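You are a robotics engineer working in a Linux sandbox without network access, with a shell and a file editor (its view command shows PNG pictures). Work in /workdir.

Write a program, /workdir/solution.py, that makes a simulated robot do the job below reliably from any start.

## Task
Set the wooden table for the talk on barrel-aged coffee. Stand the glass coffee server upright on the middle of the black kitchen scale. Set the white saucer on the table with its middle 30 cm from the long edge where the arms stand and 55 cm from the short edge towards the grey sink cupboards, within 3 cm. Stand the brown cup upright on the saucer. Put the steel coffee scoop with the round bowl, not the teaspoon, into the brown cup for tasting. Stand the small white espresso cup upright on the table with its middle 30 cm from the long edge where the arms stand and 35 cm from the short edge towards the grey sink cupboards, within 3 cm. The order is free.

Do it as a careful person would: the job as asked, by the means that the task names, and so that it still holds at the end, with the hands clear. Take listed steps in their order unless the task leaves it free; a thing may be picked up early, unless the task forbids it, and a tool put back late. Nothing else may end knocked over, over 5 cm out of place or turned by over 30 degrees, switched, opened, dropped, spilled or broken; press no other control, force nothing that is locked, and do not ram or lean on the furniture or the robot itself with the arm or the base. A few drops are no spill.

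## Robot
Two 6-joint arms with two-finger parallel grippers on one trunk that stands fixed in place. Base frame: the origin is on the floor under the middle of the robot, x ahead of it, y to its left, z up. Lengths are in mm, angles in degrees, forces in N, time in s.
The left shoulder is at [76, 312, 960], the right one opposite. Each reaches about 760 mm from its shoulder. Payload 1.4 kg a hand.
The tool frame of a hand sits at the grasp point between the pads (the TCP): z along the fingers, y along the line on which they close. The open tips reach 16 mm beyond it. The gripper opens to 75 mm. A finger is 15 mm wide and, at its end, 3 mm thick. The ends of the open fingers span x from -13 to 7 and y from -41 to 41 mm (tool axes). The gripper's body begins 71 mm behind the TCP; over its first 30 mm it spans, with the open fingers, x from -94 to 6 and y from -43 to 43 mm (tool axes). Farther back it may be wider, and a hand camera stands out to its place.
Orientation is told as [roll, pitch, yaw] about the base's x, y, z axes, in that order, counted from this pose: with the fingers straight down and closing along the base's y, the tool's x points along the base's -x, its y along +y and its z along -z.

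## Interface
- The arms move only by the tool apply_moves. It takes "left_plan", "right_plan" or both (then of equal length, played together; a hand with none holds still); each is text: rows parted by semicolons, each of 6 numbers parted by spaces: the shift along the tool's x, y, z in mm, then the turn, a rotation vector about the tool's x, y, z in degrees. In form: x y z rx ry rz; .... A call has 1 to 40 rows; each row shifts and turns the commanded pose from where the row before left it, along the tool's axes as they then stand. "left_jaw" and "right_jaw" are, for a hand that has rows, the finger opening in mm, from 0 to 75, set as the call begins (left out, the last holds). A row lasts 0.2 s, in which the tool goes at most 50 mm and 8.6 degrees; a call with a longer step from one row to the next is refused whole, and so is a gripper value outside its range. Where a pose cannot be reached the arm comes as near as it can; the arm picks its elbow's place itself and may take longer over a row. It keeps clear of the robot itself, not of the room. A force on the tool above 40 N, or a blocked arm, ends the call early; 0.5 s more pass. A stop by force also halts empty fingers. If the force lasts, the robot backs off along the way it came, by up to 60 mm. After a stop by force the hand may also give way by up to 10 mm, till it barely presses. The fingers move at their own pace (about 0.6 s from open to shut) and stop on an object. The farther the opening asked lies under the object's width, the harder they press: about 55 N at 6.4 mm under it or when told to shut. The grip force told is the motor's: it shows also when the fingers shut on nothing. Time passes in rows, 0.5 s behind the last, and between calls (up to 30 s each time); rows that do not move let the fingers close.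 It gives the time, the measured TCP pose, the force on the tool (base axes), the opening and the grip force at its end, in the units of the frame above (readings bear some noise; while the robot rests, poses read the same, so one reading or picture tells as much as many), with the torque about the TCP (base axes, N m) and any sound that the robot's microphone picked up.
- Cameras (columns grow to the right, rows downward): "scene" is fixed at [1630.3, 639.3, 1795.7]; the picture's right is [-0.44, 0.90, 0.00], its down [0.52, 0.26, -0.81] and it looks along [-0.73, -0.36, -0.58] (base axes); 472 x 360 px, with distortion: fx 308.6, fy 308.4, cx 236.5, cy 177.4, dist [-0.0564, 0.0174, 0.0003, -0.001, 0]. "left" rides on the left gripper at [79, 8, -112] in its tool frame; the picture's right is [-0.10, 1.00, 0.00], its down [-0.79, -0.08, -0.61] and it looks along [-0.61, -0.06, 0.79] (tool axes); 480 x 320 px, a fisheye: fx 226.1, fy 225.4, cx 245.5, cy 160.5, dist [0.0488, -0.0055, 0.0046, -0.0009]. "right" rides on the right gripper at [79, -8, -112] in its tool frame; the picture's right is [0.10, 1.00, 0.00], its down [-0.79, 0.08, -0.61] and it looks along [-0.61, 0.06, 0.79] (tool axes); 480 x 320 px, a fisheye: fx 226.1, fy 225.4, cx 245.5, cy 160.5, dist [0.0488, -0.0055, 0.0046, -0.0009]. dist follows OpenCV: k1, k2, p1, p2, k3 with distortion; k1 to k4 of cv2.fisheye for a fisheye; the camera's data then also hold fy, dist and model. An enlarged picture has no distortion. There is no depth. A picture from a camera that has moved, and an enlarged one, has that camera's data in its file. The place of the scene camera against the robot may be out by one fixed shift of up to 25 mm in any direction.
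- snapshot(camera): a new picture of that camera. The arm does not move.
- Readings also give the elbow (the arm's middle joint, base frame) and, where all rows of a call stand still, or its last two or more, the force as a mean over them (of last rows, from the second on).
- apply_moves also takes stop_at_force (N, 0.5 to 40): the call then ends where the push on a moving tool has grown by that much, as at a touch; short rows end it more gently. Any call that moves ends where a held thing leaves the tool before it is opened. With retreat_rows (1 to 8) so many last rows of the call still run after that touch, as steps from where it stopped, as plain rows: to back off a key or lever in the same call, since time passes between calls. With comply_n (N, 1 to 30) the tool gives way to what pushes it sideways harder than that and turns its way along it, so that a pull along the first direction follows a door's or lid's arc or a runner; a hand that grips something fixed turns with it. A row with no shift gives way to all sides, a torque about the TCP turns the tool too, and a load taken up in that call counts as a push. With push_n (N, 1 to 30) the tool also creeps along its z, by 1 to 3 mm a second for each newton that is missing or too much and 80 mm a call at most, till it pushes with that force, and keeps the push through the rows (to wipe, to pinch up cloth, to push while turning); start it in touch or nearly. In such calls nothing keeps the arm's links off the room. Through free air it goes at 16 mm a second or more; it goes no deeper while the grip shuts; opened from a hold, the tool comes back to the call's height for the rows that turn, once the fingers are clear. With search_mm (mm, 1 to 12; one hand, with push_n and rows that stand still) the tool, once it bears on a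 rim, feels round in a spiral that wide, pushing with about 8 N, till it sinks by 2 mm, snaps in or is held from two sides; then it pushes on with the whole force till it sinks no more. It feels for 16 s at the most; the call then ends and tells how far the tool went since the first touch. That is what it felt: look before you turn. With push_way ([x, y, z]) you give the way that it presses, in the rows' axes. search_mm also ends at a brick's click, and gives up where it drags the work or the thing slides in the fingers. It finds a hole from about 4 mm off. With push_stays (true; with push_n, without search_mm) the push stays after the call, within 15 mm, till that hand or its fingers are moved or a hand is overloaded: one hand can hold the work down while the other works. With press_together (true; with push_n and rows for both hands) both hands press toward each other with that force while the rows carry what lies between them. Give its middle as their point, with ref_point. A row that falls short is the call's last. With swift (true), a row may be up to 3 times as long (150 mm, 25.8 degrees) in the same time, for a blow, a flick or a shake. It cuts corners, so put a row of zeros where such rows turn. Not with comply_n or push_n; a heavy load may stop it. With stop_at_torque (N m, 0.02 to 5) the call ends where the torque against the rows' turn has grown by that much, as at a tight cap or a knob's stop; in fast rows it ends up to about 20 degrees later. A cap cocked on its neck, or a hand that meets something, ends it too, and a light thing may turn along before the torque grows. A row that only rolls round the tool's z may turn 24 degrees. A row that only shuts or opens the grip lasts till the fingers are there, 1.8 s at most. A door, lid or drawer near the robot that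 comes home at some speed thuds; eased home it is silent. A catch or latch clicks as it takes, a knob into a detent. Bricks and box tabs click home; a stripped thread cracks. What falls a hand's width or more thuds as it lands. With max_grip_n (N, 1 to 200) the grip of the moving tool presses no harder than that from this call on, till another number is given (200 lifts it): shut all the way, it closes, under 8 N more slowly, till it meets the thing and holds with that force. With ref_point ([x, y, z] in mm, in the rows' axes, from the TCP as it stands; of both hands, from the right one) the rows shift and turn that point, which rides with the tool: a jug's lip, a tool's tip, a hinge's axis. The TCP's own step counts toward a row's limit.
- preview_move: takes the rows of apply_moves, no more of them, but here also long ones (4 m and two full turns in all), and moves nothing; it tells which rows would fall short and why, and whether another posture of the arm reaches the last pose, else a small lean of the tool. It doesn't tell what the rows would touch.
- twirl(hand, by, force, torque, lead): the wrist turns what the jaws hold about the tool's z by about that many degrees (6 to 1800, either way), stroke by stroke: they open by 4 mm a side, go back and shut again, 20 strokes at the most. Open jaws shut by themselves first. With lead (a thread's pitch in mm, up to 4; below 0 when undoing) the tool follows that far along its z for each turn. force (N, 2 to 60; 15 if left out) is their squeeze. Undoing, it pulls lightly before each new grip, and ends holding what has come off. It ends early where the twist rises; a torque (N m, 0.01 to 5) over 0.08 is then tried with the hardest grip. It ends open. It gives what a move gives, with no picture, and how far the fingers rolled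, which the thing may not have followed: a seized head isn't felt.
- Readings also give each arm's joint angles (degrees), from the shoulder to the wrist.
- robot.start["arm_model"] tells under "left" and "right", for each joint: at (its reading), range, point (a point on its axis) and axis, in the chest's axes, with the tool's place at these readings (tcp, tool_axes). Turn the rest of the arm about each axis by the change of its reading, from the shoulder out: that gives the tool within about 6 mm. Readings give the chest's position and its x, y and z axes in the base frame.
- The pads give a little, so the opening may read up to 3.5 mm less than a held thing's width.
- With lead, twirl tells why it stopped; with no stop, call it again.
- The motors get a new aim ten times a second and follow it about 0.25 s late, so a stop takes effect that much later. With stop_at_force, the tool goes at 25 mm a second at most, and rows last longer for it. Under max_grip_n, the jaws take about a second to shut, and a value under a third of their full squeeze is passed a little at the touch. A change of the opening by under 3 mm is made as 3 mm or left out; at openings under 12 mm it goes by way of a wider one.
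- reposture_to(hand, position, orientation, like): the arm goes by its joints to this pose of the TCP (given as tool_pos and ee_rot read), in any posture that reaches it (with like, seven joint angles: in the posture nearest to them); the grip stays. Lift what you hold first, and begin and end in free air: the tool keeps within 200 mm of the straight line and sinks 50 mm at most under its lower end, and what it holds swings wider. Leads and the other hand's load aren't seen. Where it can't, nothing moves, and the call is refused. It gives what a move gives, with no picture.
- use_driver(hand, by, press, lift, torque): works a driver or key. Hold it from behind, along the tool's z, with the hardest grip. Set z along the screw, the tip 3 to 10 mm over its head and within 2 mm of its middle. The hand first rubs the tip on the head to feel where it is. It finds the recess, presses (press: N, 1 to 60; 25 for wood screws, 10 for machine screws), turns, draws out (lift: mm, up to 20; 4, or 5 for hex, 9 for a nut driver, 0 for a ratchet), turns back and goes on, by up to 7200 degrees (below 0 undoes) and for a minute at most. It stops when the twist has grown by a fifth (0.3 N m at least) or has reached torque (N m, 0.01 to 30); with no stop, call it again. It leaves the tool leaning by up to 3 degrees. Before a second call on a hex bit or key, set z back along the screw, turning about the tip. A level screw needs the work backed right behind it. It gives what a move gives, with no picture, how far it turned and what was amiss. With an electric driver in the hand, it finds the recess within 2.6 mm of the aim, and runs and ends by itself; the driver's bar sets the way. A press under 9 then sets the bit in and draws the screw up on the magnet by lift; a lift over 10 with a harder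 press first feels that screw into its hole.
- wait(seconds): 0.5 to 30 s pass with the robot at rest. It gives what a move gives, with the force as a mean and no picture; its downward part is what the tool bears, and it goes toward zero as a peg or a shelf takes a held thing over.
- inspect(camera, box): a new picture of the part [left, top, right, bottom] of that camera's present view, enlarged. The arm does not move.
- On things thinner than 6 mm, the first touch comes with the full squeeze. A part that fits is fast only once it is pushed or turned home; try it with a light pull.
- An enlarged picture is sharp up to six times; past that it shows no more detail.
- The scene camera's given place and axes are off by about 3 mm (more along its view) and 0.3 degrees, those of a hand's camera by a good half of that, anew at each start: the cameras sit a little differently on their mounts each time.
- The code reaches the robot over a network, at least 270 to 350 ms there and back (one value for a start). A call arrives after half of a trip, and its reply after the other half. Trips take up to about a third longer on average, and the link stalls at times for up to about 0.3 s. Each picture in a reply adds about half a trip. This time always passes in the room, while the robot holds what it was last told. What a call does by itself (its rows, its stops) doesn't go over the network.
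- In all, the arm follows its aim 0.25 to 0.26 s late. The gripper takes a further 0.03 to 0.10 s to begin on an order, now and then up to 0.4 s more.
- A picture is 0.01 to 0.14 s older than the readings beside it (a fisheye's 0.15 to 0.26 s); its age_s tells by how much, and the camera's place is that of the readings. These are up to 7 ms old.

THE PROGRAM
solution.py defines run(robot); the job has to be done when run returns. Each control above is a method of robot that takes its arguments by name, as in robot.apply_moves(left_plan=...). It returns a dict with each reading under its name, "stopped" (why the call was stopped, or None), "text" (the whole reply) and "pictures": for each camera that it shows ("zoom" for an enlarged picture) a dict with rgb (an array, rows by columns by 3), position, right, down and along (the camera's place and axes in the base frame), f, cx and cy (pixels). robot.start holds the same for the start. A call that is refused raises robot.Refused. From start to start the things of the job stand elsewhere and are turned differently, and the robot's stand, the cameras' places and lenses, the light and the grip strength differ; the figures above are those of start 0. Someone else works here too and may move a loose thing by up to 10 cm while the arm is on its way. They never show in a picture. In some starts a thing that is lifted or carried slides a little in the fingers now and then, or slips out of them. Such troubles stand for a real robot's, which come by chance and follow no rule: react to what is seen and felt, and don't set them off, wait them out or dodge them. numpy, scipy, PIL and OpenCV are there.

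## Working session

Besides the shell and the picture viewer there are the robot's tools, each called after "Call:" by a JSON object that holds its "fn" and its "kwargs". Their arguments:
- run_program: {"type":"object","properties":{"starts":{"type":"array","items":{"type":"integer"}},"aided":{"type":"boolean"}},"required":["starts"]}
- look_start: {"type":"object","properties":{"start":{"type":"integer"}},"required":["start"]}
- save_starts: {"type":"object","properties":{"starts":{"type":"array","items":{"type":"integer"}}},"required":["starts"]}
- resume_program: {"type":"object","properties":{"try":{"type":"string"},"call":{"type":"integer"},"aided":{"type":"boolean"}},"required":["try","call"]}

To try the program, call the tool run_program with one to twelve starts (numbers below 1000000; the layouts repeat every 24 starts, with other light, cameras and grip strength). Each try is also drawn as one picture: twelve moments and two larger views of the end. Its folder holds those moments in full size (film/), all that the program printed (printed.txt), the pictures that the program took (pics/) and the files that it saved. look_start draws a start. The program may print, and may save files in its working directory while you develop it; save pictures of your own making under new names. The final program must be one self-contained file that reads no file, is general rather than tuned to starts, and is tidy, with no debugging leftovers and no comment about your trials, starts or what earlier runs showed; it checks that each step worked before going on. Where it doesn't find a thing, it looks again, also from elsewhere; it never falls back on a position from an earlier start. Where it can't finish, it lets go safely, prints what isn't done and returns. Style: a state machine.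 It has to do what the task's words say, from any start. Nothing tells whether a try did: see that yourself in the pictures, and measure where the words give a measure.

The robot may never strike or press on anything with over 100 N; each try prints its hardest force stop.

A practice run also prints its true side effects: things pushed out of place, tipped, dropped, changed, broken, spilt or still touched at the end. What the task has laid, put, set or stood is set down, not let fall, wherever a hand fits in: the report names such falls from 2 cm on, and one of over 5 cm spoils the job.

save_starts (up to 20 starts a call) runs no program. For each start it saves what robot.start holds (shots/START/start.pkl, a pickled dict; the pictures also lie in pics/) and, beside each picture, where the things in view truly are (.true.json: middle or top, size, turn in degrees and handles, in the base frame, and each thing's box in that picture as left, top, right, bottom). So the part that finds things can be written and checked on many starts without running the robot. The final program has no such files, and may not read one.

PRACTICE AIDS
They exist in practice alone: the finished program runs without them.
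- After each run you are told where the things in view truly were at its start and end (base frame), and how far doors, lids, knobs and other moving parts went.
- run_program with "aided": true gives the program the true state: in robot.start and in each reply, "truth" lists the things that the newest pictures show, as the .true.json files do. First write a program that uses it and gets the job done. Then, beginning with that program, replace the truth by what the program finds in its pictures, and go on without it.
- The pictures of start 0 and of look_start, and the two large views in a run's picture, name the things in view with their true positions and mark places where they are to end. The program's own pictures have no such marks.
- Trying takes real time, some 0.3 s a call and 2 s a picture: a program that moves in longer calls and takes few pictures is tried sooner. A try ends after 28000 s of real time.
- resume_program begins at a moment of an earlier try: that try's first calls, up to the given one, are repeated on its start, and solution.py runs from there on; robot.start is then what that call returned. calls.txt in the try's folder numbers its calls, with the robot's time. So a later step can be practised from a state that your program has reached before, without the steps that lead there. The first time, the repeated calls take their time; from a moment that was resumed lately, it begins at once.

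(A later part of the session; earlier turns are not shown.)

View /workdir/dev/m.png

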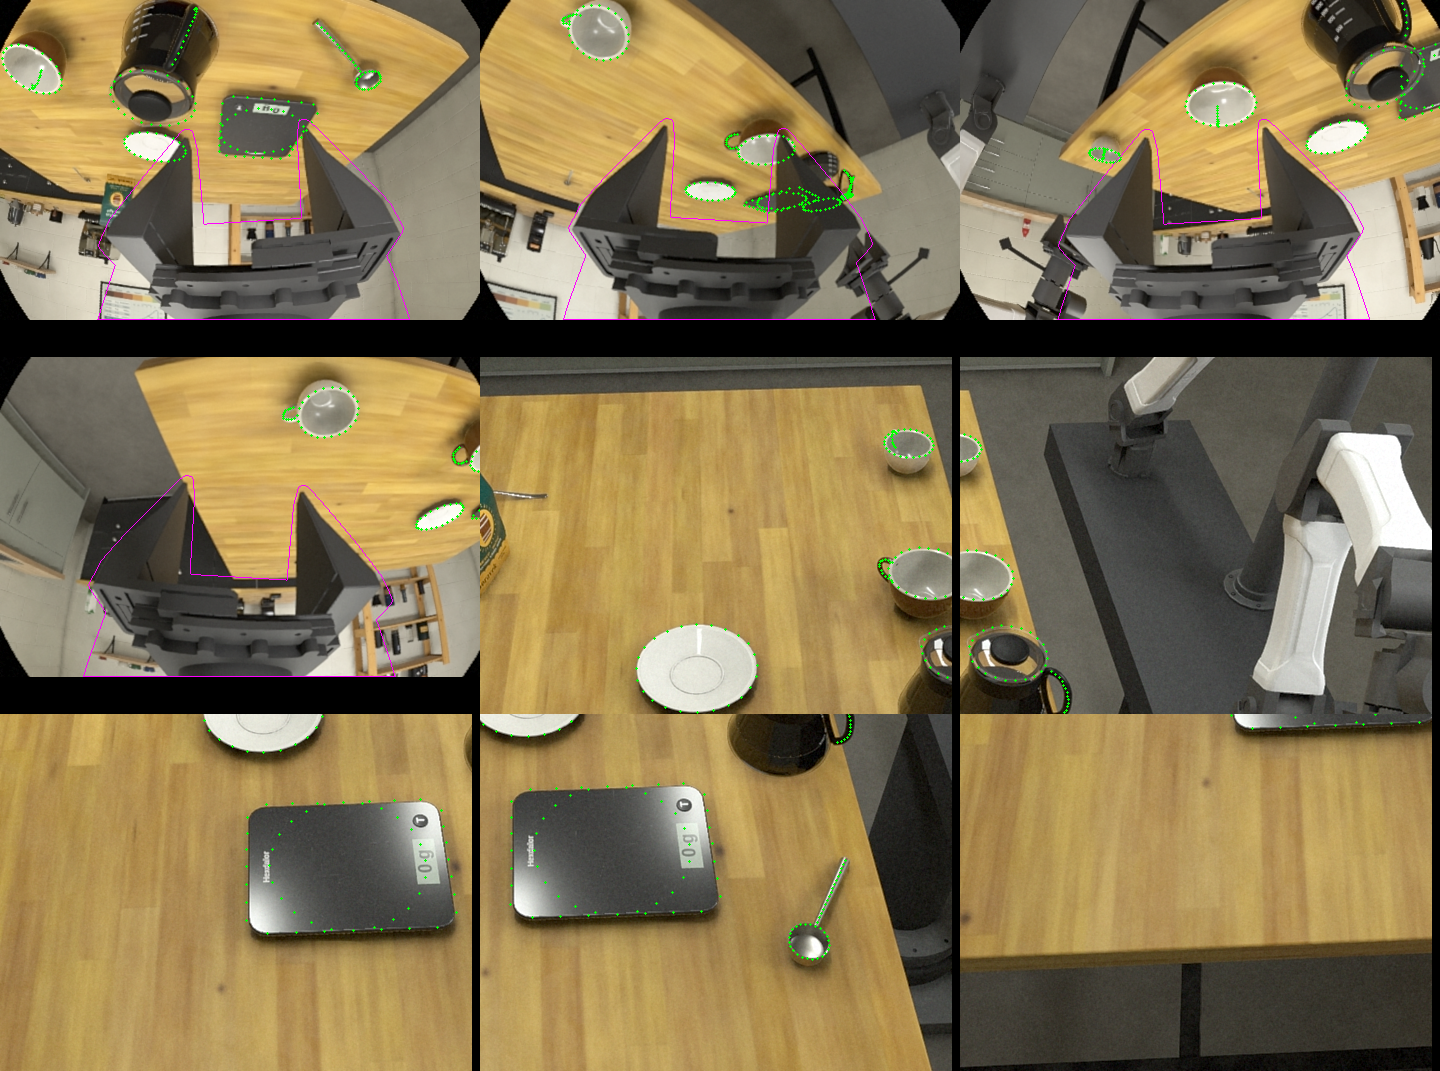

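```bash
cd /workdir && ls -la . src dev runs | head -100 && cat src/00_head.py src/10_arm.py
```

```text
.:
total 60
drwxr-xr-x  8 agent agent  4096 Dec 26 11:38 .
drwxr-xr-x 22 root  root   4096 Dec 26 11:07 ..
drwxr-xr-x  2 agent agent  4096 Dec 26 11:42 dev
drwxr-xr-x  2 agent agent  4096 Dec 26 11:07 pics
drwxr-xr-x 15 agent agent  4096 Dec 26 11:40 runs
drwxr-xr-x 26 agent agent  4096 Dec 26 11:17 shots
-rw-r--r--  1 agent agent 25987 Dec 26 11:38 solution.py
drwxr-xr-x  2 agent agent  4096 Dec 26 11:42 src
drwxr-xr-x  3 agent agent  4096 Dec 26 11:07 start0

dev:
total 19096
drwxr-xr-x 2 agent agent     4096 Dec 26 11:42 .
drwxr-xr-x 8 agent agent     4096 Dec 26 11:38 ..
-rw-r--r-- 1 agent agent 10974472 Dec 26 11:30 Z.pkl
-rw-r--r-- 1 agent agent  3081984 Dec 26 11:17 all0.png
-rw-r--r-- 1 agent agent  3146465 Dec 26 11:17 all1.png
-rw-r--r-- 1 agent agent       45 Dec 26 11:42 build.sh
-rw-r--r-- 1 agent agent      763 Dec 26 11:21 kin0.py
-rw-r--r-- 1 agent agent  2227770 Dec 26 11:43 m.png
-rw-r--r-- 1 agent agent      416 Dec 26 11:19 mont.py
-rw-r--r-- 1 agent agent    35643 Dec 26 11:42 sol.py
-rw-r--r-- 1 agent agent      911 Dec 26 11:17 summ.py
-rw-r--r-- 1 agent agent      318 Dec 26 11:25 t1.py
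-rw-r--r-- 1 agent agent     4033 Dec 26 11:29 t2.py
-rw-r--r-- 1 agent agent     1263 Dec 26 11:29 t3.py
-rw-r--r-- 1 agent agent     1788 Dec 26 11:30 t4.py
-rw-r--r-- 1 agent agent      737 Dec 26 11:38 t5.py
-rw-r--r-- 1 agent agent      906 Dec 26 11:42 t6.py
-rw-r--r-- 1 agent agent     2138 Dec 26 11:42 util.py
-rw-r--r-- 1 agent agent     1237 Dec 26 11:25 v0.py
-rw-r--r-- 1 agent agent      859 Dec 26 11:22 x1.py
-rw-r--r-- 1 agent agent     1630 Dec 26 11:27 x2.py
-rw-r--r-- 1 agent agent     1285 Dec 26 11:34 x3.py
-rw-r--r-- 1 agent agent      843 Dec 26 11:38 x4.py
-rw-r--r-- 1 agent agent     3190 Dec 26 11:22 x_lib.py

runs:
total 60
drwxr-xr-x 15 agent agent 4096 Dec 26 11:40 .
drwxr-xr-x  8 agent agent 4096 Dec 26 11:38 ..
drwxr-xr-x  4 agent agent 4096 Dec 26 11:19 003_start14
drwxr-xr-x  4 agent agent 4096 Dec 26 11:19 003_start7
drwxr-xr-x  4 agent agent 4096 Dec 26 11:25 004_start14
drwxr-xr-x  4 agent agent 4096 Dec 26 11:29 005_start14
drwxr-xr-x  4 agent agent 4096 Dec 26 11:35 006_start14
drwxr-xr-x  4 agent agent 4096 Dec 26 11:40 007_start0
drwxr-xr-x  4 agent agent 4096 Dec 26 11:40 007_start1
drwxr-xr-x  4 agent agent 4096 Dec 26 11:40 007_start10
drwxr-xr-x  4 agent agent 4096 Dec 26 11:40 007_start13
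drwxr-xr-x  4 agent agent 4096 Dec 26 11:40 007_start15
drwxr-xr-x  4 agent agent 4096 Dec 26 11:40 007_start17
drwxr-xr-x  4 agent agent 4096 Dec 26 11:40 007_start2
drwxr-xr-x  4 agent agent 4096 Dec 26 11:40 007_start7

src:
total 52
drwxr-xr-x 2 agent agent  4096 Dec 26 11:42 .
drwxr-xr-x 8 agent agent  4096 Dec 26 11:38 ..
-rw-r--r-- 1 agent agent  2850 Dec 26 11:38 00_head.py
-rw-r--r-- 1 agent agent  6780 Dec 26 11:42 10_arm.py
-rw-r--r-- 1 agent agent 11729 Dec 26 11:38 20_pics.py
-rw-r--r-- 1 agent agent  9880 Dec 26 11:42 30_things.py
-rw-r--r-- 1 agent agent  4404 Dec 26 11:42 40_rig.py
"""Set the table for the coffee talk.

The work is done in the table frame: x, y as in the robot's base frame, z above the table top,
in mm and degrees.  The scene camera is fitted to the table's edges and maps the wood grain.
The hand cameras find their true place on that map, which corrects the soft arms' readings.
A state machine then moves one thing at a time and checks each step by sight and by feel.
"""
import itertools
from dataclasses import dataclass, field

import cv2
import numpy as np
from scipy.spatial.transform import Rotation

TABLE_HEIGHT = 900.0
TABLE_SIZE = np.array([1000.0, 1200.0])
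TABLE_THICKNESS = 40.0
HANDS = ("left", "right")


# ---------------------------------------------------------------- geometry

def shift(x=0.0, y=0.0, z=0.0):
    """Translation as a 4x4 pose; arrays give a stack of poses."""
    x, y, z = np.broadcast_arrays(x, y, z)
    pose = np.tile(np.eye(4), x.shape + (1, 1))
    pose[..., 0, 3], pose[..., 1, 3], pose[..., 2, 3] = x, y, z
    return pose


def turn(axis, degrees):
    """Rotation about "x", "y" or "z" as a 4x4 pose; an array gives a stack of poses."""
    angle = np.radians(degrees)
    i, j = {"x": (1, 2), "y": (2, 0), "z": (0, 1)}[axis]
    pose = np.tile(np.eye(4), np.shape(angle) + (1, 1))
    pose[..., i, i] = pose[..., j, j] = np.cos(angle)
    pose[..., j, i] = np.sin(angle)
    pose[..., i, j] = -np.sin(angle)
    return pose


def apply(pose, points):
    """Points (m, 3) under a pose or a stack of poses."""
    return points @ np.swapaxes(pose[..., :3, :3], -1, -2) + pose[..., None, :3, 3]


def nudge(pose, change):
    """The pose shifted by change[:3] and turned about itself by change[3:], in table axes."""
    change = np.asarray(change, float)
    moved = np.array(np.broadcast_to(pose, change.shape[:-1] + (4, 4)))
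    moved[..., :3, :3] = Rotation.from_rotvec(change[..., 3:], degrees=True).as_matrix() @ pose[:3, :3]
    moved[..., :3, 3] += change[..., :3]
    return moved


def difference(start, end):
    """The change with which nudge() leads from start to end."""
    spin = Rotation.from_matrix(end[..., :3, :3] @ np.swapaxes(start[..., :3, :3], -1, -2))
    return np.concatenate([end[..., :3, 3] - start[..., :3, 3], spin.as_rotvec(degrees=True)], -1)


def norm(vectors):
    return np.linalg.norm(vectors, axis=-1)


def wrap(degrees):
    return (degrees + 180.0) % 360.0 - 180.0


def heading(vector):
    return np.degrees(np.arctan2(vector[..., 1], vector[..., 0]))


def grid(*axes):
    """All combinations of the values, one flat array for each axis."""
    return [values.ravel() for values in np.meshgrid(*axes, indexing="ij")]


def ring(radius, height, angles):
    angles = np.radians(angles)
    return np.stack([radius * np.cos(angles), radius * np.sin(angles), np.full(len(angles), height)], -1)


DOWN = turn("y", 180.0)


# ---------------------------------------------------------------- the arms

UPPER_ARM, FOREARM, FOREARM_RISE, WRIST = 264.0, 245.0, 60.0, 74.0
TOOL_OFFSET = np.array([44.0, 0.0, 166.3])
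JOINT_LOW = np.array([-148.0, -88.0, -88.0, -88.0, -88.0, -118.0])
JOINT_HIGH = np.array([148.0, 118.0, 85.0, 88.0, 88.0, 118.0])
STRETCHED = -76.2


def link_frames(side, joints):
    """Frames of shoulder, elbow, wrist pitch, wrist yaw and tool; side is 1 left, -1 right."""
    q = np.moveaxis(joints, -1, 0)
    shoulder = shift(60.0, 300.0 * side, 960.0 - TABLE_HEIGHT) @ turn("z", q[0]) @ shift(20.0) @ turn("y", q[1])
    elbow = shoulder @ shift(z=UPPER_ARM) @ turn("y", q[2])
    pitch = elbow @ shift(FOREARM, 0.0, FOREARM_RISE) @ turn("y", q[3])
    yaw = pitch @ shift(WRIST) @ turn("z", q[4])
    tool = yaw @ turn("x", q[5]) @ turn("y", 90.0) @ shift(*TOOL_OFFSET)
    return shoulder, elbow, pitch, yaw, tool


def solve_joints(side, tool):
    """Joint angles for tool poses, NaN where the arm is too short."""
    wrist = tool[..., :3, 3] - tool[..., :3, :3] @ TOOL_OFFSET - [60.0, 300.0 * side, 960.0 - TABLE_HEIGHT]
    swing = heading(wrist)
    rest = turn("z", -swing) @ tool @ turn("y", -90.0)
    pitch = np.arctan2(-rest[..., 2, 0], rest[..., 0, 0])
    yaw = np.arcsin(np.clip(rest[..., 1, 0], -1.0, 1.0))
    roll = np.arctan2(-rest[..., 1, 2], rest[..., 1, 1])
    out = norm(wrist[..., :2]) - 20.0 - WRIST * np.cos(pitch)
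    up = wrist[..., 2] + WRIST * np.sin(pitch)
    span, lower = np.hypot(out, up), np.hypot(FOREARM, FOREARM_RISE)
    with np.errstate(invalid="ignore"):
        lean = np.arctan2(out, up) - np.arccos((UPPER_ARM ** 2 + span ** 2 - lower ** 2) / (2 * UPPER_ARM * span))
    slope = np.arctan2(FOREARM_RISE, FOREARM) - np.arctan2(up - UPPER_ARM * np.cos(lean), out - UPPER_ARM * np.sin(lean))
    return np.stack([swing, *np.degrees([lean, slope - lean, pitch - slope, yaw, roll])], -1)


def gripper_parts(gap):
    """Corners of the two fingers and of the gripper's body, in the tool frame."""
    finger = np.array([(x, gap / 2 + y, z) for xs, thickness, z in (((-8.0, 7.0), 3.5, 17.0), ((-90.0, 7.0), 24.0, -58.0),
                                                                    ((-90.0, 7.0), 24.0, -71.0))
                       for x in xs for y in (0.0, thickness)])
    body = np.stack(grid([-94.0, 6.0], [-50.0, 50.0], [-62.0, -125.0]), -1)
    return finger, finger * [1, -1, 1], body


class Arm:
    """One arm: its readings, its commanded pose, and how its true pose differs from the readings."""

    def __init__(self, robot, hand):
        self.hand = hand
        self.side = 1.0 if hand == "left" else -1.0
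        self.take_readings(robot.start)
        self.command = self.read_pose
        self.aim = self.joints
        self.bias = np.zeros(6)
        self.mount = np.linalg.inv(self.read_pose) @ camera_pose(robot.start["pictures"][hand])
        self.error = np.zeros(9)
        self.doubt = np.diag(np.array([1.0, 1.0, 1.0, 3.0, 3.0, 4.0, 15.0, 15.0, 5.0]) ** 2)
        self.located = False

    def take_readings(self, reply):
        roll, pitch, yaw = reply[f"{self.hand}_ee_rot"]
        place = np.array(reply[f"{self.hand}_tool_pos"]) - [0.0, 0.0, TABLE_HEIGHT]
        self.read_pose = shift(*place) @ turn("z", yaw) @ turn("y", pitch) @ turn("x", roll) @ DOWN
        q, side = reply[f"{self.hand}_joint angles"], self.side
        self.joints = np.array([-side * q[0], q[1], q[3] - 90.0, q[4], side * (q[5] - 90.0), -side * q[6]])
        self.gap = reply[f"{self.hand}_finger_gap"]

    def frames(self, joints, error=None):
        """True link frames at these joint readings."""
        error = self.error if error is None else error
        return [shift(*error[6:]) @ frame for frame in link_frames(self.side, joints + error[:6])]

    def pose(self, joints=None):
        return self.frames(self.joints if joints is None else joints)[-1]

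    def solve(self, pose):
        """Joint readings at which the tool truly has this pose."""
        return solve_joints(self.side, shift(*-self.error[6:]) @ pose) - self.error[:6]

    def learn(self, joints, camera, information):
        """Kalman update of the joint and base errors from a measured pose of the hand camera."""
        self.doubt = self.doubt + np.diag(np.array([0.25, 0.3, 0.3, 0.6, 0.5, 0.5, 0.7, 0.7, 0.7]) ** 2)
        before, known = self.error.copy(), np.linalg.inv(self.doubt)
        for _ in range(3):
            poses = np.array([self.frames(joints, self.error + step)[-1] @ self.mount
                              for step in np.vstack([np.zeros(9), 0.1 * np.eye(9)])])
            slope = difference(poses[0], poses[1:]).T / 0.1
            self.doubt = np.linalg.inv(known + slope.T @ information @ slope)
            miss = difference(poses[0], camera) + slope @ (self.error - before)
            self.error = before + self.doubt @ slope.T @ information @ miss
        self.located = True

    def rows(self, path):
        """Rows for apply_moves through these joint angles, and the commanded poses they lead to."""
        rows, poses = [], [self.command]
        for pose in link_frames(self.side, path)[-1]:
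            step = np.round(difference(np.eye(4), np.linalg.inv(poses[-1]) @ pose), 2)
            rows.append(" ".join(f"{value:.2f}" for value in step))
            poses.append(poses[-1] @ nudge(np.eye(4), step))
        return ";".join(rows), np.array(poses)

    def adopt_stop(self, poses):
        """After a stop the commanded pose lies on the rows' line, as far along as the tool got."""
        line = np.concatenate([nudge(a, np.linspace(0, 1, 20)[:, None] * difference(a, b))
                               for a, b in zip(poses, poses[1:])])
        self.command = line[np.argmin(norm(difference(line, self.read_pose) * [1, 1, 1, 2, 2, 2]))]
        self.aim = self.joints
        self.bias = np.zeros(6)


def pace(side, waypoints, step):
    """Joint angles for each row along the waypoints, at most step mm apart, easing in and out."""
    if len(waypoints) < 2:
        return waypoints
    knots = np.arange(len(waypoints))
    fine = np.linspace(0, knots[-1], 24 * knots[-1] + 1)
    joints = np.stack([np.interp(fine, knots, values) for values in waypoints.T], -1)
    poses = link_frames(side, joints)[-1]
    change = difference(poses[:-1], poses[1:])
    length = np.r_[0.0, np.cumsum(np.maximum(norm(change[:, :3]), 5.7 * norm(change[:, 3:])) + 1e-6)]
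    speeds = np.ones(1)
    while speeds.sum() * step < length[-1]:
        count = np.arange(len(speeds) + 1)
        speeds = np.minimum(1.0, 0.4 * (1 + np.minimum(count, count[::-1])))
    along = np.cumsum(speeds) / speeds.sum() * length[-1]
    return np.stack([np.interp(along, length, values) for values in joints.T], -1)
```

```bash
cd /workdir && cat src/20_pics.py
```

```text
# ---------------------------------------------------------------- pictures and the table

def camera_pose(shot):
    pose = shift(*(np.array(shot["position"]) - [0.0, 0.0, TABLE_HEIGHT]))
    pose[:3, :3] = Rotation.from_matrix(np.array([shot["right"], shot["down"], shot["along"]]).T).as_matrix()
    return pose


def blur(image, width):
    return cv2.GaussianBlur(image, (0, 0), width)


def band_pass(image, mask, fine, coarse):
    """Detail between two blur widths, from the masked pixels alone."""
    weight = mask.astype(np.float32)
    low = [blur(image * weight, width) / (blur(weight, width) + 1e-4) for width in (fine, coarse)]
    return (low[0] - low[1]) * weight


def shrink(mask, pixels):
    return cv2.erode(mask.astype(np.uint8), np.ones((2 * pixels + 1,) * 2), borderValue=0) > 0


class Picture:
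    """A picture with its camera's pose, split into the channels that the searches use."""

    def __init__(self, shot, pose):
        self.shot, self.pose = shot, pose
        red, green, blue = np.moveaxis(blur(shot["rgb"].astype(np.float32), 0.7), -1, 0)
        warmth = (red - blue) / (red + blue + 20.0)
        warm = (warmth > 0.18) & (green > 0.55 * red) & (green < 0.97 * red) & (red > 50.0)
        usual = np.median(warmth[warm]) if warm.sum() > 500 else 0.45
        self.wood = shrink(warm & (warmth > 0.55 * usual), 2)
        self.channels = {
            "plain": 1.0 - warmth / usual,
            "light": np.log(0.3 * red + 0.7 * green + 8.0),
            "white": np.log(blue + 15.0),
        }
        self.channels["dark"] = -self.channels["light"]
        self.visible = np.ones(red.shape, np.float32)

    def project(self, points, pose=None):
        pose = self.pose if pose is None else pose
        x, y, z = np.moveaxis(((points - pose[:3, 3]) @ pose[:3, :3]).astype(np.float32), -1, 0)
        shot, radius = self.shot, np.hypot(x, y) + 1e-6
        if shot.get("model") == "fisheye":
            angle = np.minimum(np.arctan2(radius, z), 1.5)
            scale = angle * np.polyval(np.r_[shot["dist"][::-1], 1.0], angle ** 2) / radius
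        else:
            scale = 1.0 / np.maximum(z, 1.0)
            if "dist" in shot:
                scale = scale * np.polyval(np.r_[shot["dist"][1::-1], 1.0], np.minimum(radius * scale, 1.5) ** 2)
        return np.stack([shot["cx"] + shot["f"] * x * scale,
                         shot["cy"] + shot.get("fy", shot["f"]) * y * scale], -1).astype(np.float32)

    @staticmethod
    def sample(image, pixels):
        """Values of the image at an (n, m, 2) array of pixels, zero outside it."""
        return cv2.remap(image.astype(np.float32, copy=False), pixels, None, cv2.INTER_LINEAR)

    def hide(self, corners):
        """Leave the outline of a convex body out of all searches."""
        edges = np.linspace(corners[:, None], corners[None], 8).reshape(-1, 3)
        hull = cv2.convexHull(np.clip(self.project(edges), -2000, 2000).astype(np.int32))
        cv2.fillConvexPoly(self.visible, hull, 0.0)
        cv2.polylines(self.visible, [hull], True, 0.0, 5)


class Table:
    """The table top: where its edges are, and a map of its grain as the scene camera sees it."""

    CELL = 2.0

    def __init__(self, overview):
        self.camera = overview.pose
        self.corner = self.rough_corner(overview)
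        self.fit_edges([overview], 40.0)

    @staticmethod
    def rough_corner(picture):
        """The corner with the least x and y, as the best fit of the top's outline to the wood."""
        cell, origin, border = 10.0, np.array([0.0, -1400.0]), 5
        x, y = np.meshgrid(np.arange(0.0, 1800.0, cell), np.arange(0.0, 2800.0, cell), indexing="ij")
        pixels = picture.project(np.stack([x + origin[0], y + origin[1], 0 * x], -1))
        votes = picture.sample(2.0 * picture.wood - 1.0, pixels)
        outline = np.pad(np.ones((TABLE_SIZE / cell).astype(int), np.float32), border, constant_values=-1.0)
        fit = cv2.matchTemplate(votes, outline, cv2.TM_CCORR)
        return origin + (np.array(np.unravel_index(fit.argmax(), fit.shape)) + border) * cell

    def outline(self):
        """Points of the table's outline as the scene camera sees it, and their outward directions."""
        points, normals = [], []
        for axis, far in itertools.product((0, 1), (0, 1)):
            normal = np.eye(3)[axis] * (2 * far - 1)
            edge = np.zeros((60, 3))
            edge[:, axis] = self.corner[axis] + far * TABLE_SIZE[axis]
            edge[:, 1 - axis] = self.corner[1 - axis] + np.linspace(0.06, 0.94, 60) * TABLE_SIZE[1 - axis]
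            edge[:, 2] = -TABLE_THICKNESS if (self.camera[:3, 3] - edge[0]) @ normal > 0 else 0.0
            points.append(edge)
            normals.append(np.tile(normal, (60, 1)))
        return np.concatenate(points), np.concatenate(normals)

    def fit_edges(self, pictures, reach):
        """Correct the scene camera's height and axes, and the table's place, by the table's outline."""
        given = camera_pose(pictures[0].shot)
        sureness = np.diag(1.0 / np.array([200.0, 200.0, 20.0, 0.3, 0.3, 1.0]) ** 2)
        for reach in (reach, 12.0, 8.0):
            slopes, misses, weights = [], [], []
            points, normals = self.outline()
            offsets = np.arange(-reach - 6.0, reach + 6.1, 0.5)
            for picture in pictures:
                pixels = picture.project(points[:, None] + offsets[:, None] * normals[:, None], self.camera)
                profile = picture.sample(picture.channels["plain"], pixels)
                step = cv2.blur(np.gradient(blur(profile, 1.0), axis=1), (5, 1))[:, 12:-12]
                best = step.argmax(1) + 12
                rows = np.arange(len(points))
                good = picture.sample(picture.visible, pixels).min(1) > 0.99
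                good &= (profile[rows, best + 12] - profile[rows, best - 12] > 0.3) & (profile[rows, best - 12] < 0.45)
                ray = points - self.camera[:3, 3]
                slope = normals - np.outer((normals * ray).sum(1) / ray[:, 2], [0.0, 0.0, 1.0])
                slopes.append(np.hstack([slope, np.radians(np.cross(ray, slope))])[good])
                misses.append(-offsets[best][good])
                weights.append(np.full(good.sum(), min(1.0, picture.shot["f"] / 1000.0) ** 2))
            slope, miss, weight = np.concatenate(slopes), np.concatenate(misses), np.concatenate(weights)
            change = np.zeros(6)
            for width in (20.0, 10.0, 5.0, 3.0, 2.0, 1.5, 1.5):
                trusted = slope.T * weight / (1.0 + ((miss - slope @ change) / width) ** 2) ** 2
                change = np.linalg.solve(trusted @ slope + sureness,
                                         trusted @ miss - sureness @ difference(given, self.camera))
            self.corner = self.corner - change[:2]
            self.camera = nudge(self.camera, np.r_[0.0, 0.0, change[2:]])
        for picture in pictures:
            picture.pose = self.camera

    def point(self, from_long_edge, from_short_edge):
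        """Measured from the edge where the arms stand and the edge at their right, by the sink."""
        return self.corner + [from_long_edge, from_short_edge]

    def margin(self, points):
        """How far points lie inside the table's edges."""
        inside = points[..., :2] - self.corner
        return np.minimum(inside, TABLE_SIZE - inside).min(-1)

    def start_map(self):
        x, y = np.meshgrid(*[np.arange(6.0, size - 5.0, self.CELL) for size in TABLE_SIZE], indexing="ij")
        self.cells = np.stack([x + self.corner[0], y + self.corner[1], 0 * x], -1)
        self.grain = np.zeros(x.shape, np.float32)
        self.mapped = np.zeros(x.shape, np.float32)

    @staticmethod
    def from_above(picture, cells, pose=None):
        """Brightness of the table at these cells, and where the picture shows bare wood."""
        pixels = picture.project(cells, pose)
        return picture.sample(picture.channels["light"], pixels), picture.sample(picture.wood, pixels) > 0.99

    def add_to_map(self, picture):
        light, bare = self.from_above(picture, self.cells)
        self.mapped += bare
        self.grain += (band_pass(light, bare, 0.3, 12.0) - self.grain) * bare / np.maximum(self.mapped, 1.0)

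    def locate(self, picture, wide):
        """True pose of a hand camera and its information matrix, by the grain; None if unsure."""
        eye = picture.pose[:3, 3]
        near = norm(self.cells[..., :2] - eye[:2]) < np.clip(2.3 * eye[2], 240.0, 450.0)
        if near.sum() < 2000:
            return None
        window = np.ix_(near.any(1), near.any(0))
        cells, grain, near = self.cells[window], self.grain[window], near[window]
        usable = near & (self.mapped[window] > 0)
        fits = [self.align(picture, pose, cells, grain, usable)
                for pose in self.guesses(picture, cells, grain, usable, wide)]
        match, pose, information = max(fits, key=lambda fit: fit[0])
        return (pose, information) if match > 0.6 else None

    def guesses(self, picture, cells, grain, usable, wide):
        """The camera poses near the expected one whose view correlates best with the map."""
        turns, pad = ((-6.0, -3.0, 0.0, 3.0, 6.0), 12) if wide else ((-2.0, 0.0, 2.0), 3)
        known = np.pad(np.clip(band_pass(grain, usable, 2.0, 10.0)[::2, ::2], -0.06, 0.06), pad)
        found = []
        for spin in itertools.product(turns, repeat=3):
            light, bare = self.from_above(picture, cells[::2, ::2], nudge(picture.pose, (0.0, 0.0, 0.0) + spin))
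            seen = np.clip(band_pass(light, bare, 1.0, 5.0), -0.06, 0.06)
            energy = cv2.matchTemplate(known ** 2, bare.astype(np.float32), cv2.TM_CCORR).clip(0.0) + 0.01
            match = cv2.matchTemplate(known, seen, cv2.TM_CCORR) / np.sqrt(energy * ((seen ** 2).sum() + 0.01))
            offset = (np.array(np.unravel_index(match.argmax(), match.shape)) - pad) * 2 * self.CELL
            found.append((match.max(), np.r_[offset, 0.0, spin]))
        found.sort(key=lambda guess: -guess[0])
        return [nudge(picture.pose, change) for _, change in found[:3 if wide else 2]]

    def align(self, picture, pose, cells, grain, usable):
        """Gauss-Newton fit of the camera pose to the map: correlation, pose, information matrix."""
        sureness = np.diag(1.0 / np.array([15.0, 15.0, 10.0, 4.0, 4.0, 4.0]) ** 2)
        for fine, coarse in [(3.0, 12.0)] * 4 + [(1.2, 8.0)] * 8:
            light, bare = self.from_above(picture, cells, pose)
            inner = shrink(bare & usable, 2)
            if inner.sum() < 1000:
                return 0.0, pose, None
            seen, known = (band_pass(image, bare & usable, fine, coarse) for image in (light, grain))
            seen *= np.median(abs(known[inner])) / (np.median(abs(seen[inner])) + 1e-6)
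            along_x, along_y = (slope[inner] for slope in np.gradient((seen + known) / 2, self.CELL))
            seen, known, ray = seen[inner], known[inner], cells[inner] - pose[:3, 3]
            slope = np.stack([along_x, along_y, -(along_x * ray[:, 0] + along_y * ray[:, 1]) / ray[:, 2]], -1)
            slope = np.hstack([slope, np.radians(np.cross(ray, slope))])
            noise = 1.5 * np.median(abs(seen - known)) + 1e-4
            weight = 1.0 / (1.0 + ((seen - known) / (2 * noise)) ** 2) / (25.0 * (noise * fine) ** 2)
            information = (slope.T * weight) @ slope
            pull = (slope.T * weight) @ (seen - known) + sureness @ difference(pose, picture.pose)
            pose = nudge(pose, 1.3 * np.linalg.solve(information + sureness, pull))
        match = (weight * seen) @ known / np.sqrt((weight * seen) @ seen * ((weight * known) @ known) + 1e-9)
        return match, pose, information
```

```bash
cd /workdir && cat src/30_things.py src/40_rig.py
```

```text
# ---------------------------------------------------------------- the things and how they look

AROUND = np.arange(0.0, 360.0, 15.0)
NEAR_SIDE = np.arange(-90.0, 91.0, 15.0)
FAR_SIDE = NEAR_SIDE + 180.0


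@dataclass
class Contrast:
    """Pairs of points; at the first of a pair the channel is higher, by about the given size."""
    channel: str
    size: float
    high: np.ndarray
    low: np.ndarray
    weight: float = 1.0


def rim(channel, size, radius, height, angles=AROUND, gaps=(1.3, 3.5), weight=1.0):
    """A round edge with the higher values inside it (outside, for negative gaps)."""
    high, low = (np.vstack([ring(radius + sign * gap, height, angles) for gap in gaps]) for sign in (-1, 1))
    return Contrast(channel, size, high, low, weight)


def curve(corners, count):
    """Evenly spread points on a line through (x, z) corners in a thing's plane of symmetry."""
    corners = np.array(corners, float)
    length = np.r_[0.0, np.cumsum(norm(np.diff(corners, axis=0)))]
    x, z = (np.interp(np.linspace(0, length[-1], count), length, values) for values in corners.T)
    return np.stack([x, 0 * x, z], -1)


def oblong(half_x, half_y, height, gap):
    """Points along the straight sides of a rectangle that is grown by gap."""
    t = np.linspace(-0.8, 0.8, 7)
    sides = [np.stack([x + 0 * t, y + 0 * t, height + 0 * t], -1) for sign in (-1, 1)
             for x, y in ((sign * (half_x + gap), t * half_y), (t * half_x, sign * (half_y + gap)))]
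    return np.vstack(sides)


@dataclass(eq=False)
class Thing:
    """A thing's shape in its own frame (origin under its axis, handle along x) and where it is.

    body: contrasts that look alike from all sides, given with x towards the camera.
    faces: contrasts that turn with the thing.
    handle: middle line of the handle, with its channel, contrast and the width of its flanks.
    discs: (radius, height) of slices through the body.
    blocks: upright boxes (x, half length, half width, corner radius, top) that enclose it.
    """
    name: str
    body: list
    discs: list
    blocks: list
    faces: list = field(default_factory=list)
    handle: tuple = None
    pose: np.ndarray = None

    @property
    def place(self):
        return self.pose[:2, 3]


def make_things():
    saucer = Thing(
        "saucer",
        body=[rim("white", 0.6, 74.7, 19.0, weight=3.0),
              Contrast("white", 0.6, ring(58.0, 14.0, AROUND), ring(100.0, 0.0, AROUND))],
        discs=[(32.0, 1.0), (54.0, 10.0), (75.0, 19.0)],
        blocks=[(0.0, 0.0, 0.0, 75.0, 20.0)])
    cup = Thing(
        "brown cup",
        body=[rim("white", 0.6, 49.5, 58.5, weight=3.0),
              rim("light", 0.15, 45.0, 58.5, gaps=(-2.2,)),
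              Contrast("dark", 0.6, ring(46.5, 42.0, NEAR_SIDE / 2), ring(44.0, 50.0, 180.0 + NEAR_SIDE / 2))],
        discs=[(24.0, 1.0), (36.0, 14.0), (45.0, 32.0), (48.0, 45.0), (49.5, 59.0)],
        blocks=[(0.0, 0.0, 0.0, 50.0, 59.0), (58.0, 12.0, 0.0, 6.0, 52.0)],
        handle=(curve([(53, 48), (63, 48), (71, 40), (71, 30), (64, 21), (50, 18)], 12), "dark", 0.4, 7.5))
    espresso = Thing(
        "espresso cup",
        body=[rim("white", 0.5, 36.5, 43.5, weight=3.0),
              rim("light", 0.15, 32.2, 43.5, gaps=(-2.2,)),
              Contrast("plain", 0.4, ring(24.0, 43.5, AROUND), ring(70.0, 10.0, AROUND))],
        discs=[(20.0, 1.0), (28.0, 10.0), (34.0, 24.0), (36.5, 44.0)],
        blocks=[(0.0, 0.0, 0.0, 37.0, 44.0), (44.0, 8.0, 0.0, 5.0, 39.0)],
        handle=(curve([(40, 36), (48, 35), (53, 29), (53, 21), (48, 14), (38, 11)], 12), "white", 0.25, 6.0))
    server = Thing(
        "server",
        body=[rim("dark", 0.6, 59.0, 13.0, NEAR_SIDE, weight=1.5),
              rim("dark", 0.6, 51.0, 42.0, [-110.0, -100.0, 100.0, 110.0], gaps=(3.0, 6.0), weight=0.5),
              rim("dark", 0.6, 43.0, 108.0, FAR_SIDE),
              rim("dark", 0.5, 42.0, 112.0, NEAR_SIDE * 0.8, gaps=(-2.5, -5.0), weight=0.7),
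              rim("dark", 0.5, 21.5, 125.0),
              Contrast("dark", 1.0, ring(43.0, 98.0, NEAR_SIDE), ring(90.0, 0.0, NEAR_SIDE))],
        discs=[(52.0, 2.0), (62.0, 15.0), (54.0, 42.0), (47.0, 65.0), (43.0, 88.0), (44.0, 117.0)],
        blocks=[(0.0, 0.0, 0.0, 62.0, 45.0), (0.0, 0.0, 0.0, 54.0, 85.0), (-4.0, 3.0, 0.0, 44.0, 120.0),
                (0.0, 0.0, 0.0, 22.0, 129.0), (64.0, 15.0, 0.0, 6.0, 114.0)],
        handle=(curve([(52, 111), (58, 109), (66, 102), (74, 89), (79, 74), (79.5, 60), (76, 48), (69, 40)], 16),
                "dark", 0.5, 9.0))
    scoop = Thing(
        "scoop",
        body=[rim("plain", 0.4, 19.7, 24.0, weight=2.0),
              Contrast("plain", 0.4, ring(10.0, 24.0, AROUND), ring(42.0, 8.0, AROUND))],
        discs=[(18.0, 1.0), (20.0, 12.0), (20.0, 24.0)],
        blocks=[(0.0, 0.0, 0.0, 21.0, 25.0), (48.0, 26.0, 0.0, 5.0, 25.0), (98.0, 24.0, 0.0, 6.0, 19.0)],
        handle=(curve([(26, 23), (124, 8)], 16), "plain", 0.3, 8.0))
    display = np.array([[-88.0, y, 18.0] for y in (-26.0, -22.0, 22.0, 26.0)])
    scale = Thing(
        "scale",
        body=[Contrast("plain", 0.5, ring(78.0, 18.0, AROUND), ring(150.0, 0.0, AROUND))],
        faces=[Contrast("plain", 0.5, *[np.vstack([oblong(110.0, 85.0, 14.0, sign * gap) for gap in (3.0, 8.0)])
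                                        for sign in (-1, 1)], weight=3.0),
               Contrast("light", 0.6, display, display + [26.0, 0.0, 0.0], weight=0.5)],
        discs=[(85.0, 18.0)],
        blocks=[(0.0, 95.0, 70.0, 15.0, 19.0), (-86.0, 0.0, 55.0, 10.0, 23.0)])
    return saucer, cup, espresso, server, scale, scoop


def channel_at(picture, channel, points):
    """Values of a channel at (n, m, 3) points, and whether the picture shows them."""
    pixels = picture.project(points)
    return picture.sample(picture.channels[channel], pixels), picture.sample(picture.visible, pixels) > 0.99


def contrast_votes(contrasts, poses, picture):
    """For each pose, the weighted sum of the contrasts' agreement and the share of them in view."""
    agreement, seen = np.zeros(len(poses)), np.zeros(len(poses))
    total = sum(contrast.weight for contrast in contrasts)
    for contrast in contrasts:
        high, high_seen = channel_at(picture, contrast.channel, apply(poses, contrast.high))
        low, low_seen = channel_at(picture, contrast.channel, apply(poses, contrast.low))
        both = high_seen & low_seen
        agreement += (np.tanh((high - low) / contrast.size) * both).mean(1) * contrast.weight / total
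        seen += both.mean(1) * contrast.weight / total
    return agreement, seen


def body_votes(thing, poses, picture):
    eye = apply(np.linalg.inv(poses), picture.pose[None, :3, 3])[:, 0]
    return contrast_votes(thing.body, poses @ turn("z", heading(eye)), picture)


def turn_votes(thing, poses, picture):
    """Like body_votes, for the parts that tell how the thing is turned."""
    if thing.handle is None:
        return contrast_votes(thing.faces, poses, picture)
    line, channel, size, flank = thing.handle
    eye = apply(np.linalg.inv(poses), picture.pose[None, :3, 3])
    ray = line - eye
    across = np.cross(np.gradient(line, axis=0), ray)
    across *= flank / (norm(across)[..., None] + 1e-6)
    middle, seen = channel_at(picture, channel, apply(poses, line))
    for radius, height in thing.discs:
        seen &= norm(eye[..., :2] + ray[..., :2] * (height - eye[..., 2:]) / ray[..., 2:]) > radius + 2.0
    sides = [channel_at(picture, channel, apply(poses, line + sign * across))[0] for sign in (-1, 1)]
    step = (middle - np.maximum(*sides) + middle - np.mean(sides, 0)) / 2
    return (np.tanh(step / size) * seen).mean(1), seen.mean(1)


def tally(votes, thing, poses, pictures):
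    """Agreement and share in view, summed over pictures; sharper pictures count for more."""
    agreement = seen = 0.0
    for picture in pictures:
        sharpness = np.minimum(1.0, 1.3 * picture.shot["f"] / norm(poses[:, :3, 3] - picture.pose[:3, 3])) ** 2
        more_agreement, more_seen = votes(thing, poses, picture)
        agreement, seen = agreement + sharpness * more_agreement, seen + sharpness * more_seen
    return agreement, seen


def likeness(thing, poses, pictures, turned=True):
    """How well the pictures show the thing at each pose: about 0 for not at all, up to 1."""
    agreement, seen = tally(body_votes, thing, poses, pictures)
    score = agreement / np.maximum(seen, 0.5)
    if turned and (thing.handle or thing.faces):
        agreement, seen = tally(turn_votes, thing, poses, pictures)
        score = score + 0.5 * (agreement - 0.3 * seen) / max(np.max(seen), 0.5)
    return score


def polish(thing, pose, pictures, steps, spread=np.inf):
    """Climb to the best pose nearby, moving along the axes that have a step."""
    moves = np.array(list(itertools.product(*[(0.0, -step, step) if step else (0.0,) for step in steps])))
    change = np.zeros(6)
    for size in (1.0, 1.0, 1.0, 0.5, 0.5, 0.25, 0.25, 0.12):
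        changes = change + size * moves
        scores = likeness(thing, nudge(pose, changes), pictures)
        best = np.argmax(scores - 0.01 * ((changes / spread) ** 2).sum(1))
        change = changes[best]
    return nudge(pose, change), scores[best]


def search(thing, pictures, places, height):
    """The best upright pose of the thing at one of the places, and its likeness."""
    poses = shift(places[:, 0], places[:, 1], height)
    scores = likeness(thing, poses, pictures, turned=False)
    poses = poses[np.argsort(-scores)[:150 if thing.faces else 40]]
    steps = (2.5, 2.5, 0.0, 0.0, 0.0, 0.0)
    if thing.handle or thing.faces:
        poses = (poses[:, None] @ turn("z", np.arange(0.0, 360.0, 4.0))).reshape(-1, 4, 4)
        poses = poses[np.argsort(-likeness(thing, poses, pictures))]
        steps = (2.5, 2.5, 0.0, 0.0, 0.0, 2.5)
    return polish(thing, poses[0], pictures, steps)


# ---------------------------------------------------------------- the robot's controls

class Interrupted(Exception):
    """A move was stopped, or a check on the way failed."""


class Rig:
    """Moves the arms and takes pictures whose poses are known in the table frame."""

    def __init__(self, robot):
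        self.robot = robot
        self.arms = [Arm(robot, hand) for hand in HANDS]
        self.overview = None
        self.table = None

    def move(self, paths, step=44.0, jaw=None, bias=None, **options):
        """Take arms through lists of joint angles together; bias is added on top by the end."""
        rows = {}
        for arm, path in paths.items():
            waypoints = np.vstack([arm.aim, path])
            final = arm.bias if bias is None else bias
            rows[arm] = pace(arm.side, waypoints + np.linspace(arm.bias, final, len(waypoints)), step)
            arm.aim, arm.bias = waypoints[-1], final
        for first in range(0, max(len(joints) for joints in rows.values()), 40):
            count = min(40, max(len(joints) for joints in rows.values()) - first)
            poses = {}
            for arm, joints in rows.items():
                part = joints[np.minimum(first + np.arange(count), len(joints) - 1)]
                options[f"{arm.hand}_plan"], poses[arm] = arm.rows(part)
                if jaw is not None:
                    options[f"{arm.hand}_jaw"] = float(jaw)
            reply = self.robot.apply_moves(**options)
            for arm in self.arms:
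                arm.take_readings(reply)
            for arm in rows:
                if reply["stopped"]:
                    arm.adopt_stop(poses[arm])
                else:
                    arm.command = poses[arm][-1]
            if reply["stopped"]:
                raise Interrupted(reply["stopped"])

    def find_table(self):
        """Fit the scene camera to the table and map the grain; returns the pictures of the top."""
        shot = self.robot.snapshot(camera="scene")["pictures"]["scene"]
        self.overview = Picture(shot, camera_pose(shot))
        self.table = Table(self.overview)
        pictures = self.scan()
        self.table.fit_edges([self.overview] + pictures, 15.0)
        self.table.start_map()
        for picture in pictures:
            self.table.add_to_map(picture)
        return pictures

    def enlarge(self, low, high):
        """An enlarged scene picture of the box between two pixels."""
        height, width = self.overview.visible.shape
        size = np.minimum(np.ceil(high - low), [width, height])
        low = np.clip(np.floor(low), 0, [width, height] - size)
        reply = self.robot.inspect(camera="scene", box=[int(value) for value in (*low, *(low + size))])
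        return Picture(reply["pictures"]["zoom"], self.table.camera)

    def scan(self):
        """Enlarged scene pictures that cover the part of the table within the arms' reach."""
        x, y = grid(np.arange(-30.0, 640.0, 30.0), np.arange(-30.0, TABLE_SIZE[1] + 31.0, 30.0))
        pixels = self.overview.project(np.stack([x + self.table.corner[0], y + self.table.corner[1], 0 * x], -1))
        height, width = self.overview.visible.shape
        pixels = pixels[((pixels > 0) & (pixels < [width, height])).all(1)]
        size = np.array([width, height]) * np.clip(self.overview.shot["f"] / 1100.0, 0.2, 0.34)
        pictures = []
        while len(pixels) > 6:
            top = pixels[:, 1].min()
            low = np.array([pixels[pixels[:, 1] < top + size[1] - 12, 0].min(), top]) - 4
            pictures.append(self.enlarge(low, low + size))
            pixels = pixels[~((pixels > low) & (pixels < low + size - 8)).all(1)]
        return pictures

    def look(self, arm):
        """A picture of the hand camera, which also corrects what is known of the arm's true pose."""
        shot = self.robot.snapshot(camera=arm.hand)["pictures"][arm.hand]
        joints = solve_joints(arm.side, camera_pose(shot) @ np.linalg.inv(arm.mount))
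        picture = Picture(shot, arm.pose(joints) @ arm.mount)
        fit = self.table.locate(picture, wide=not arm.located)
        if fit is not None:
            arm.learn(joints, *fit)
            picture.pose = arm.pose(joints) @ arm.mount
        picture.located = fit is not None
        for corners in gripper_parts(arm.gap):
            picture.hide(apply(arm.pose(joints), corners))
        return picture
```

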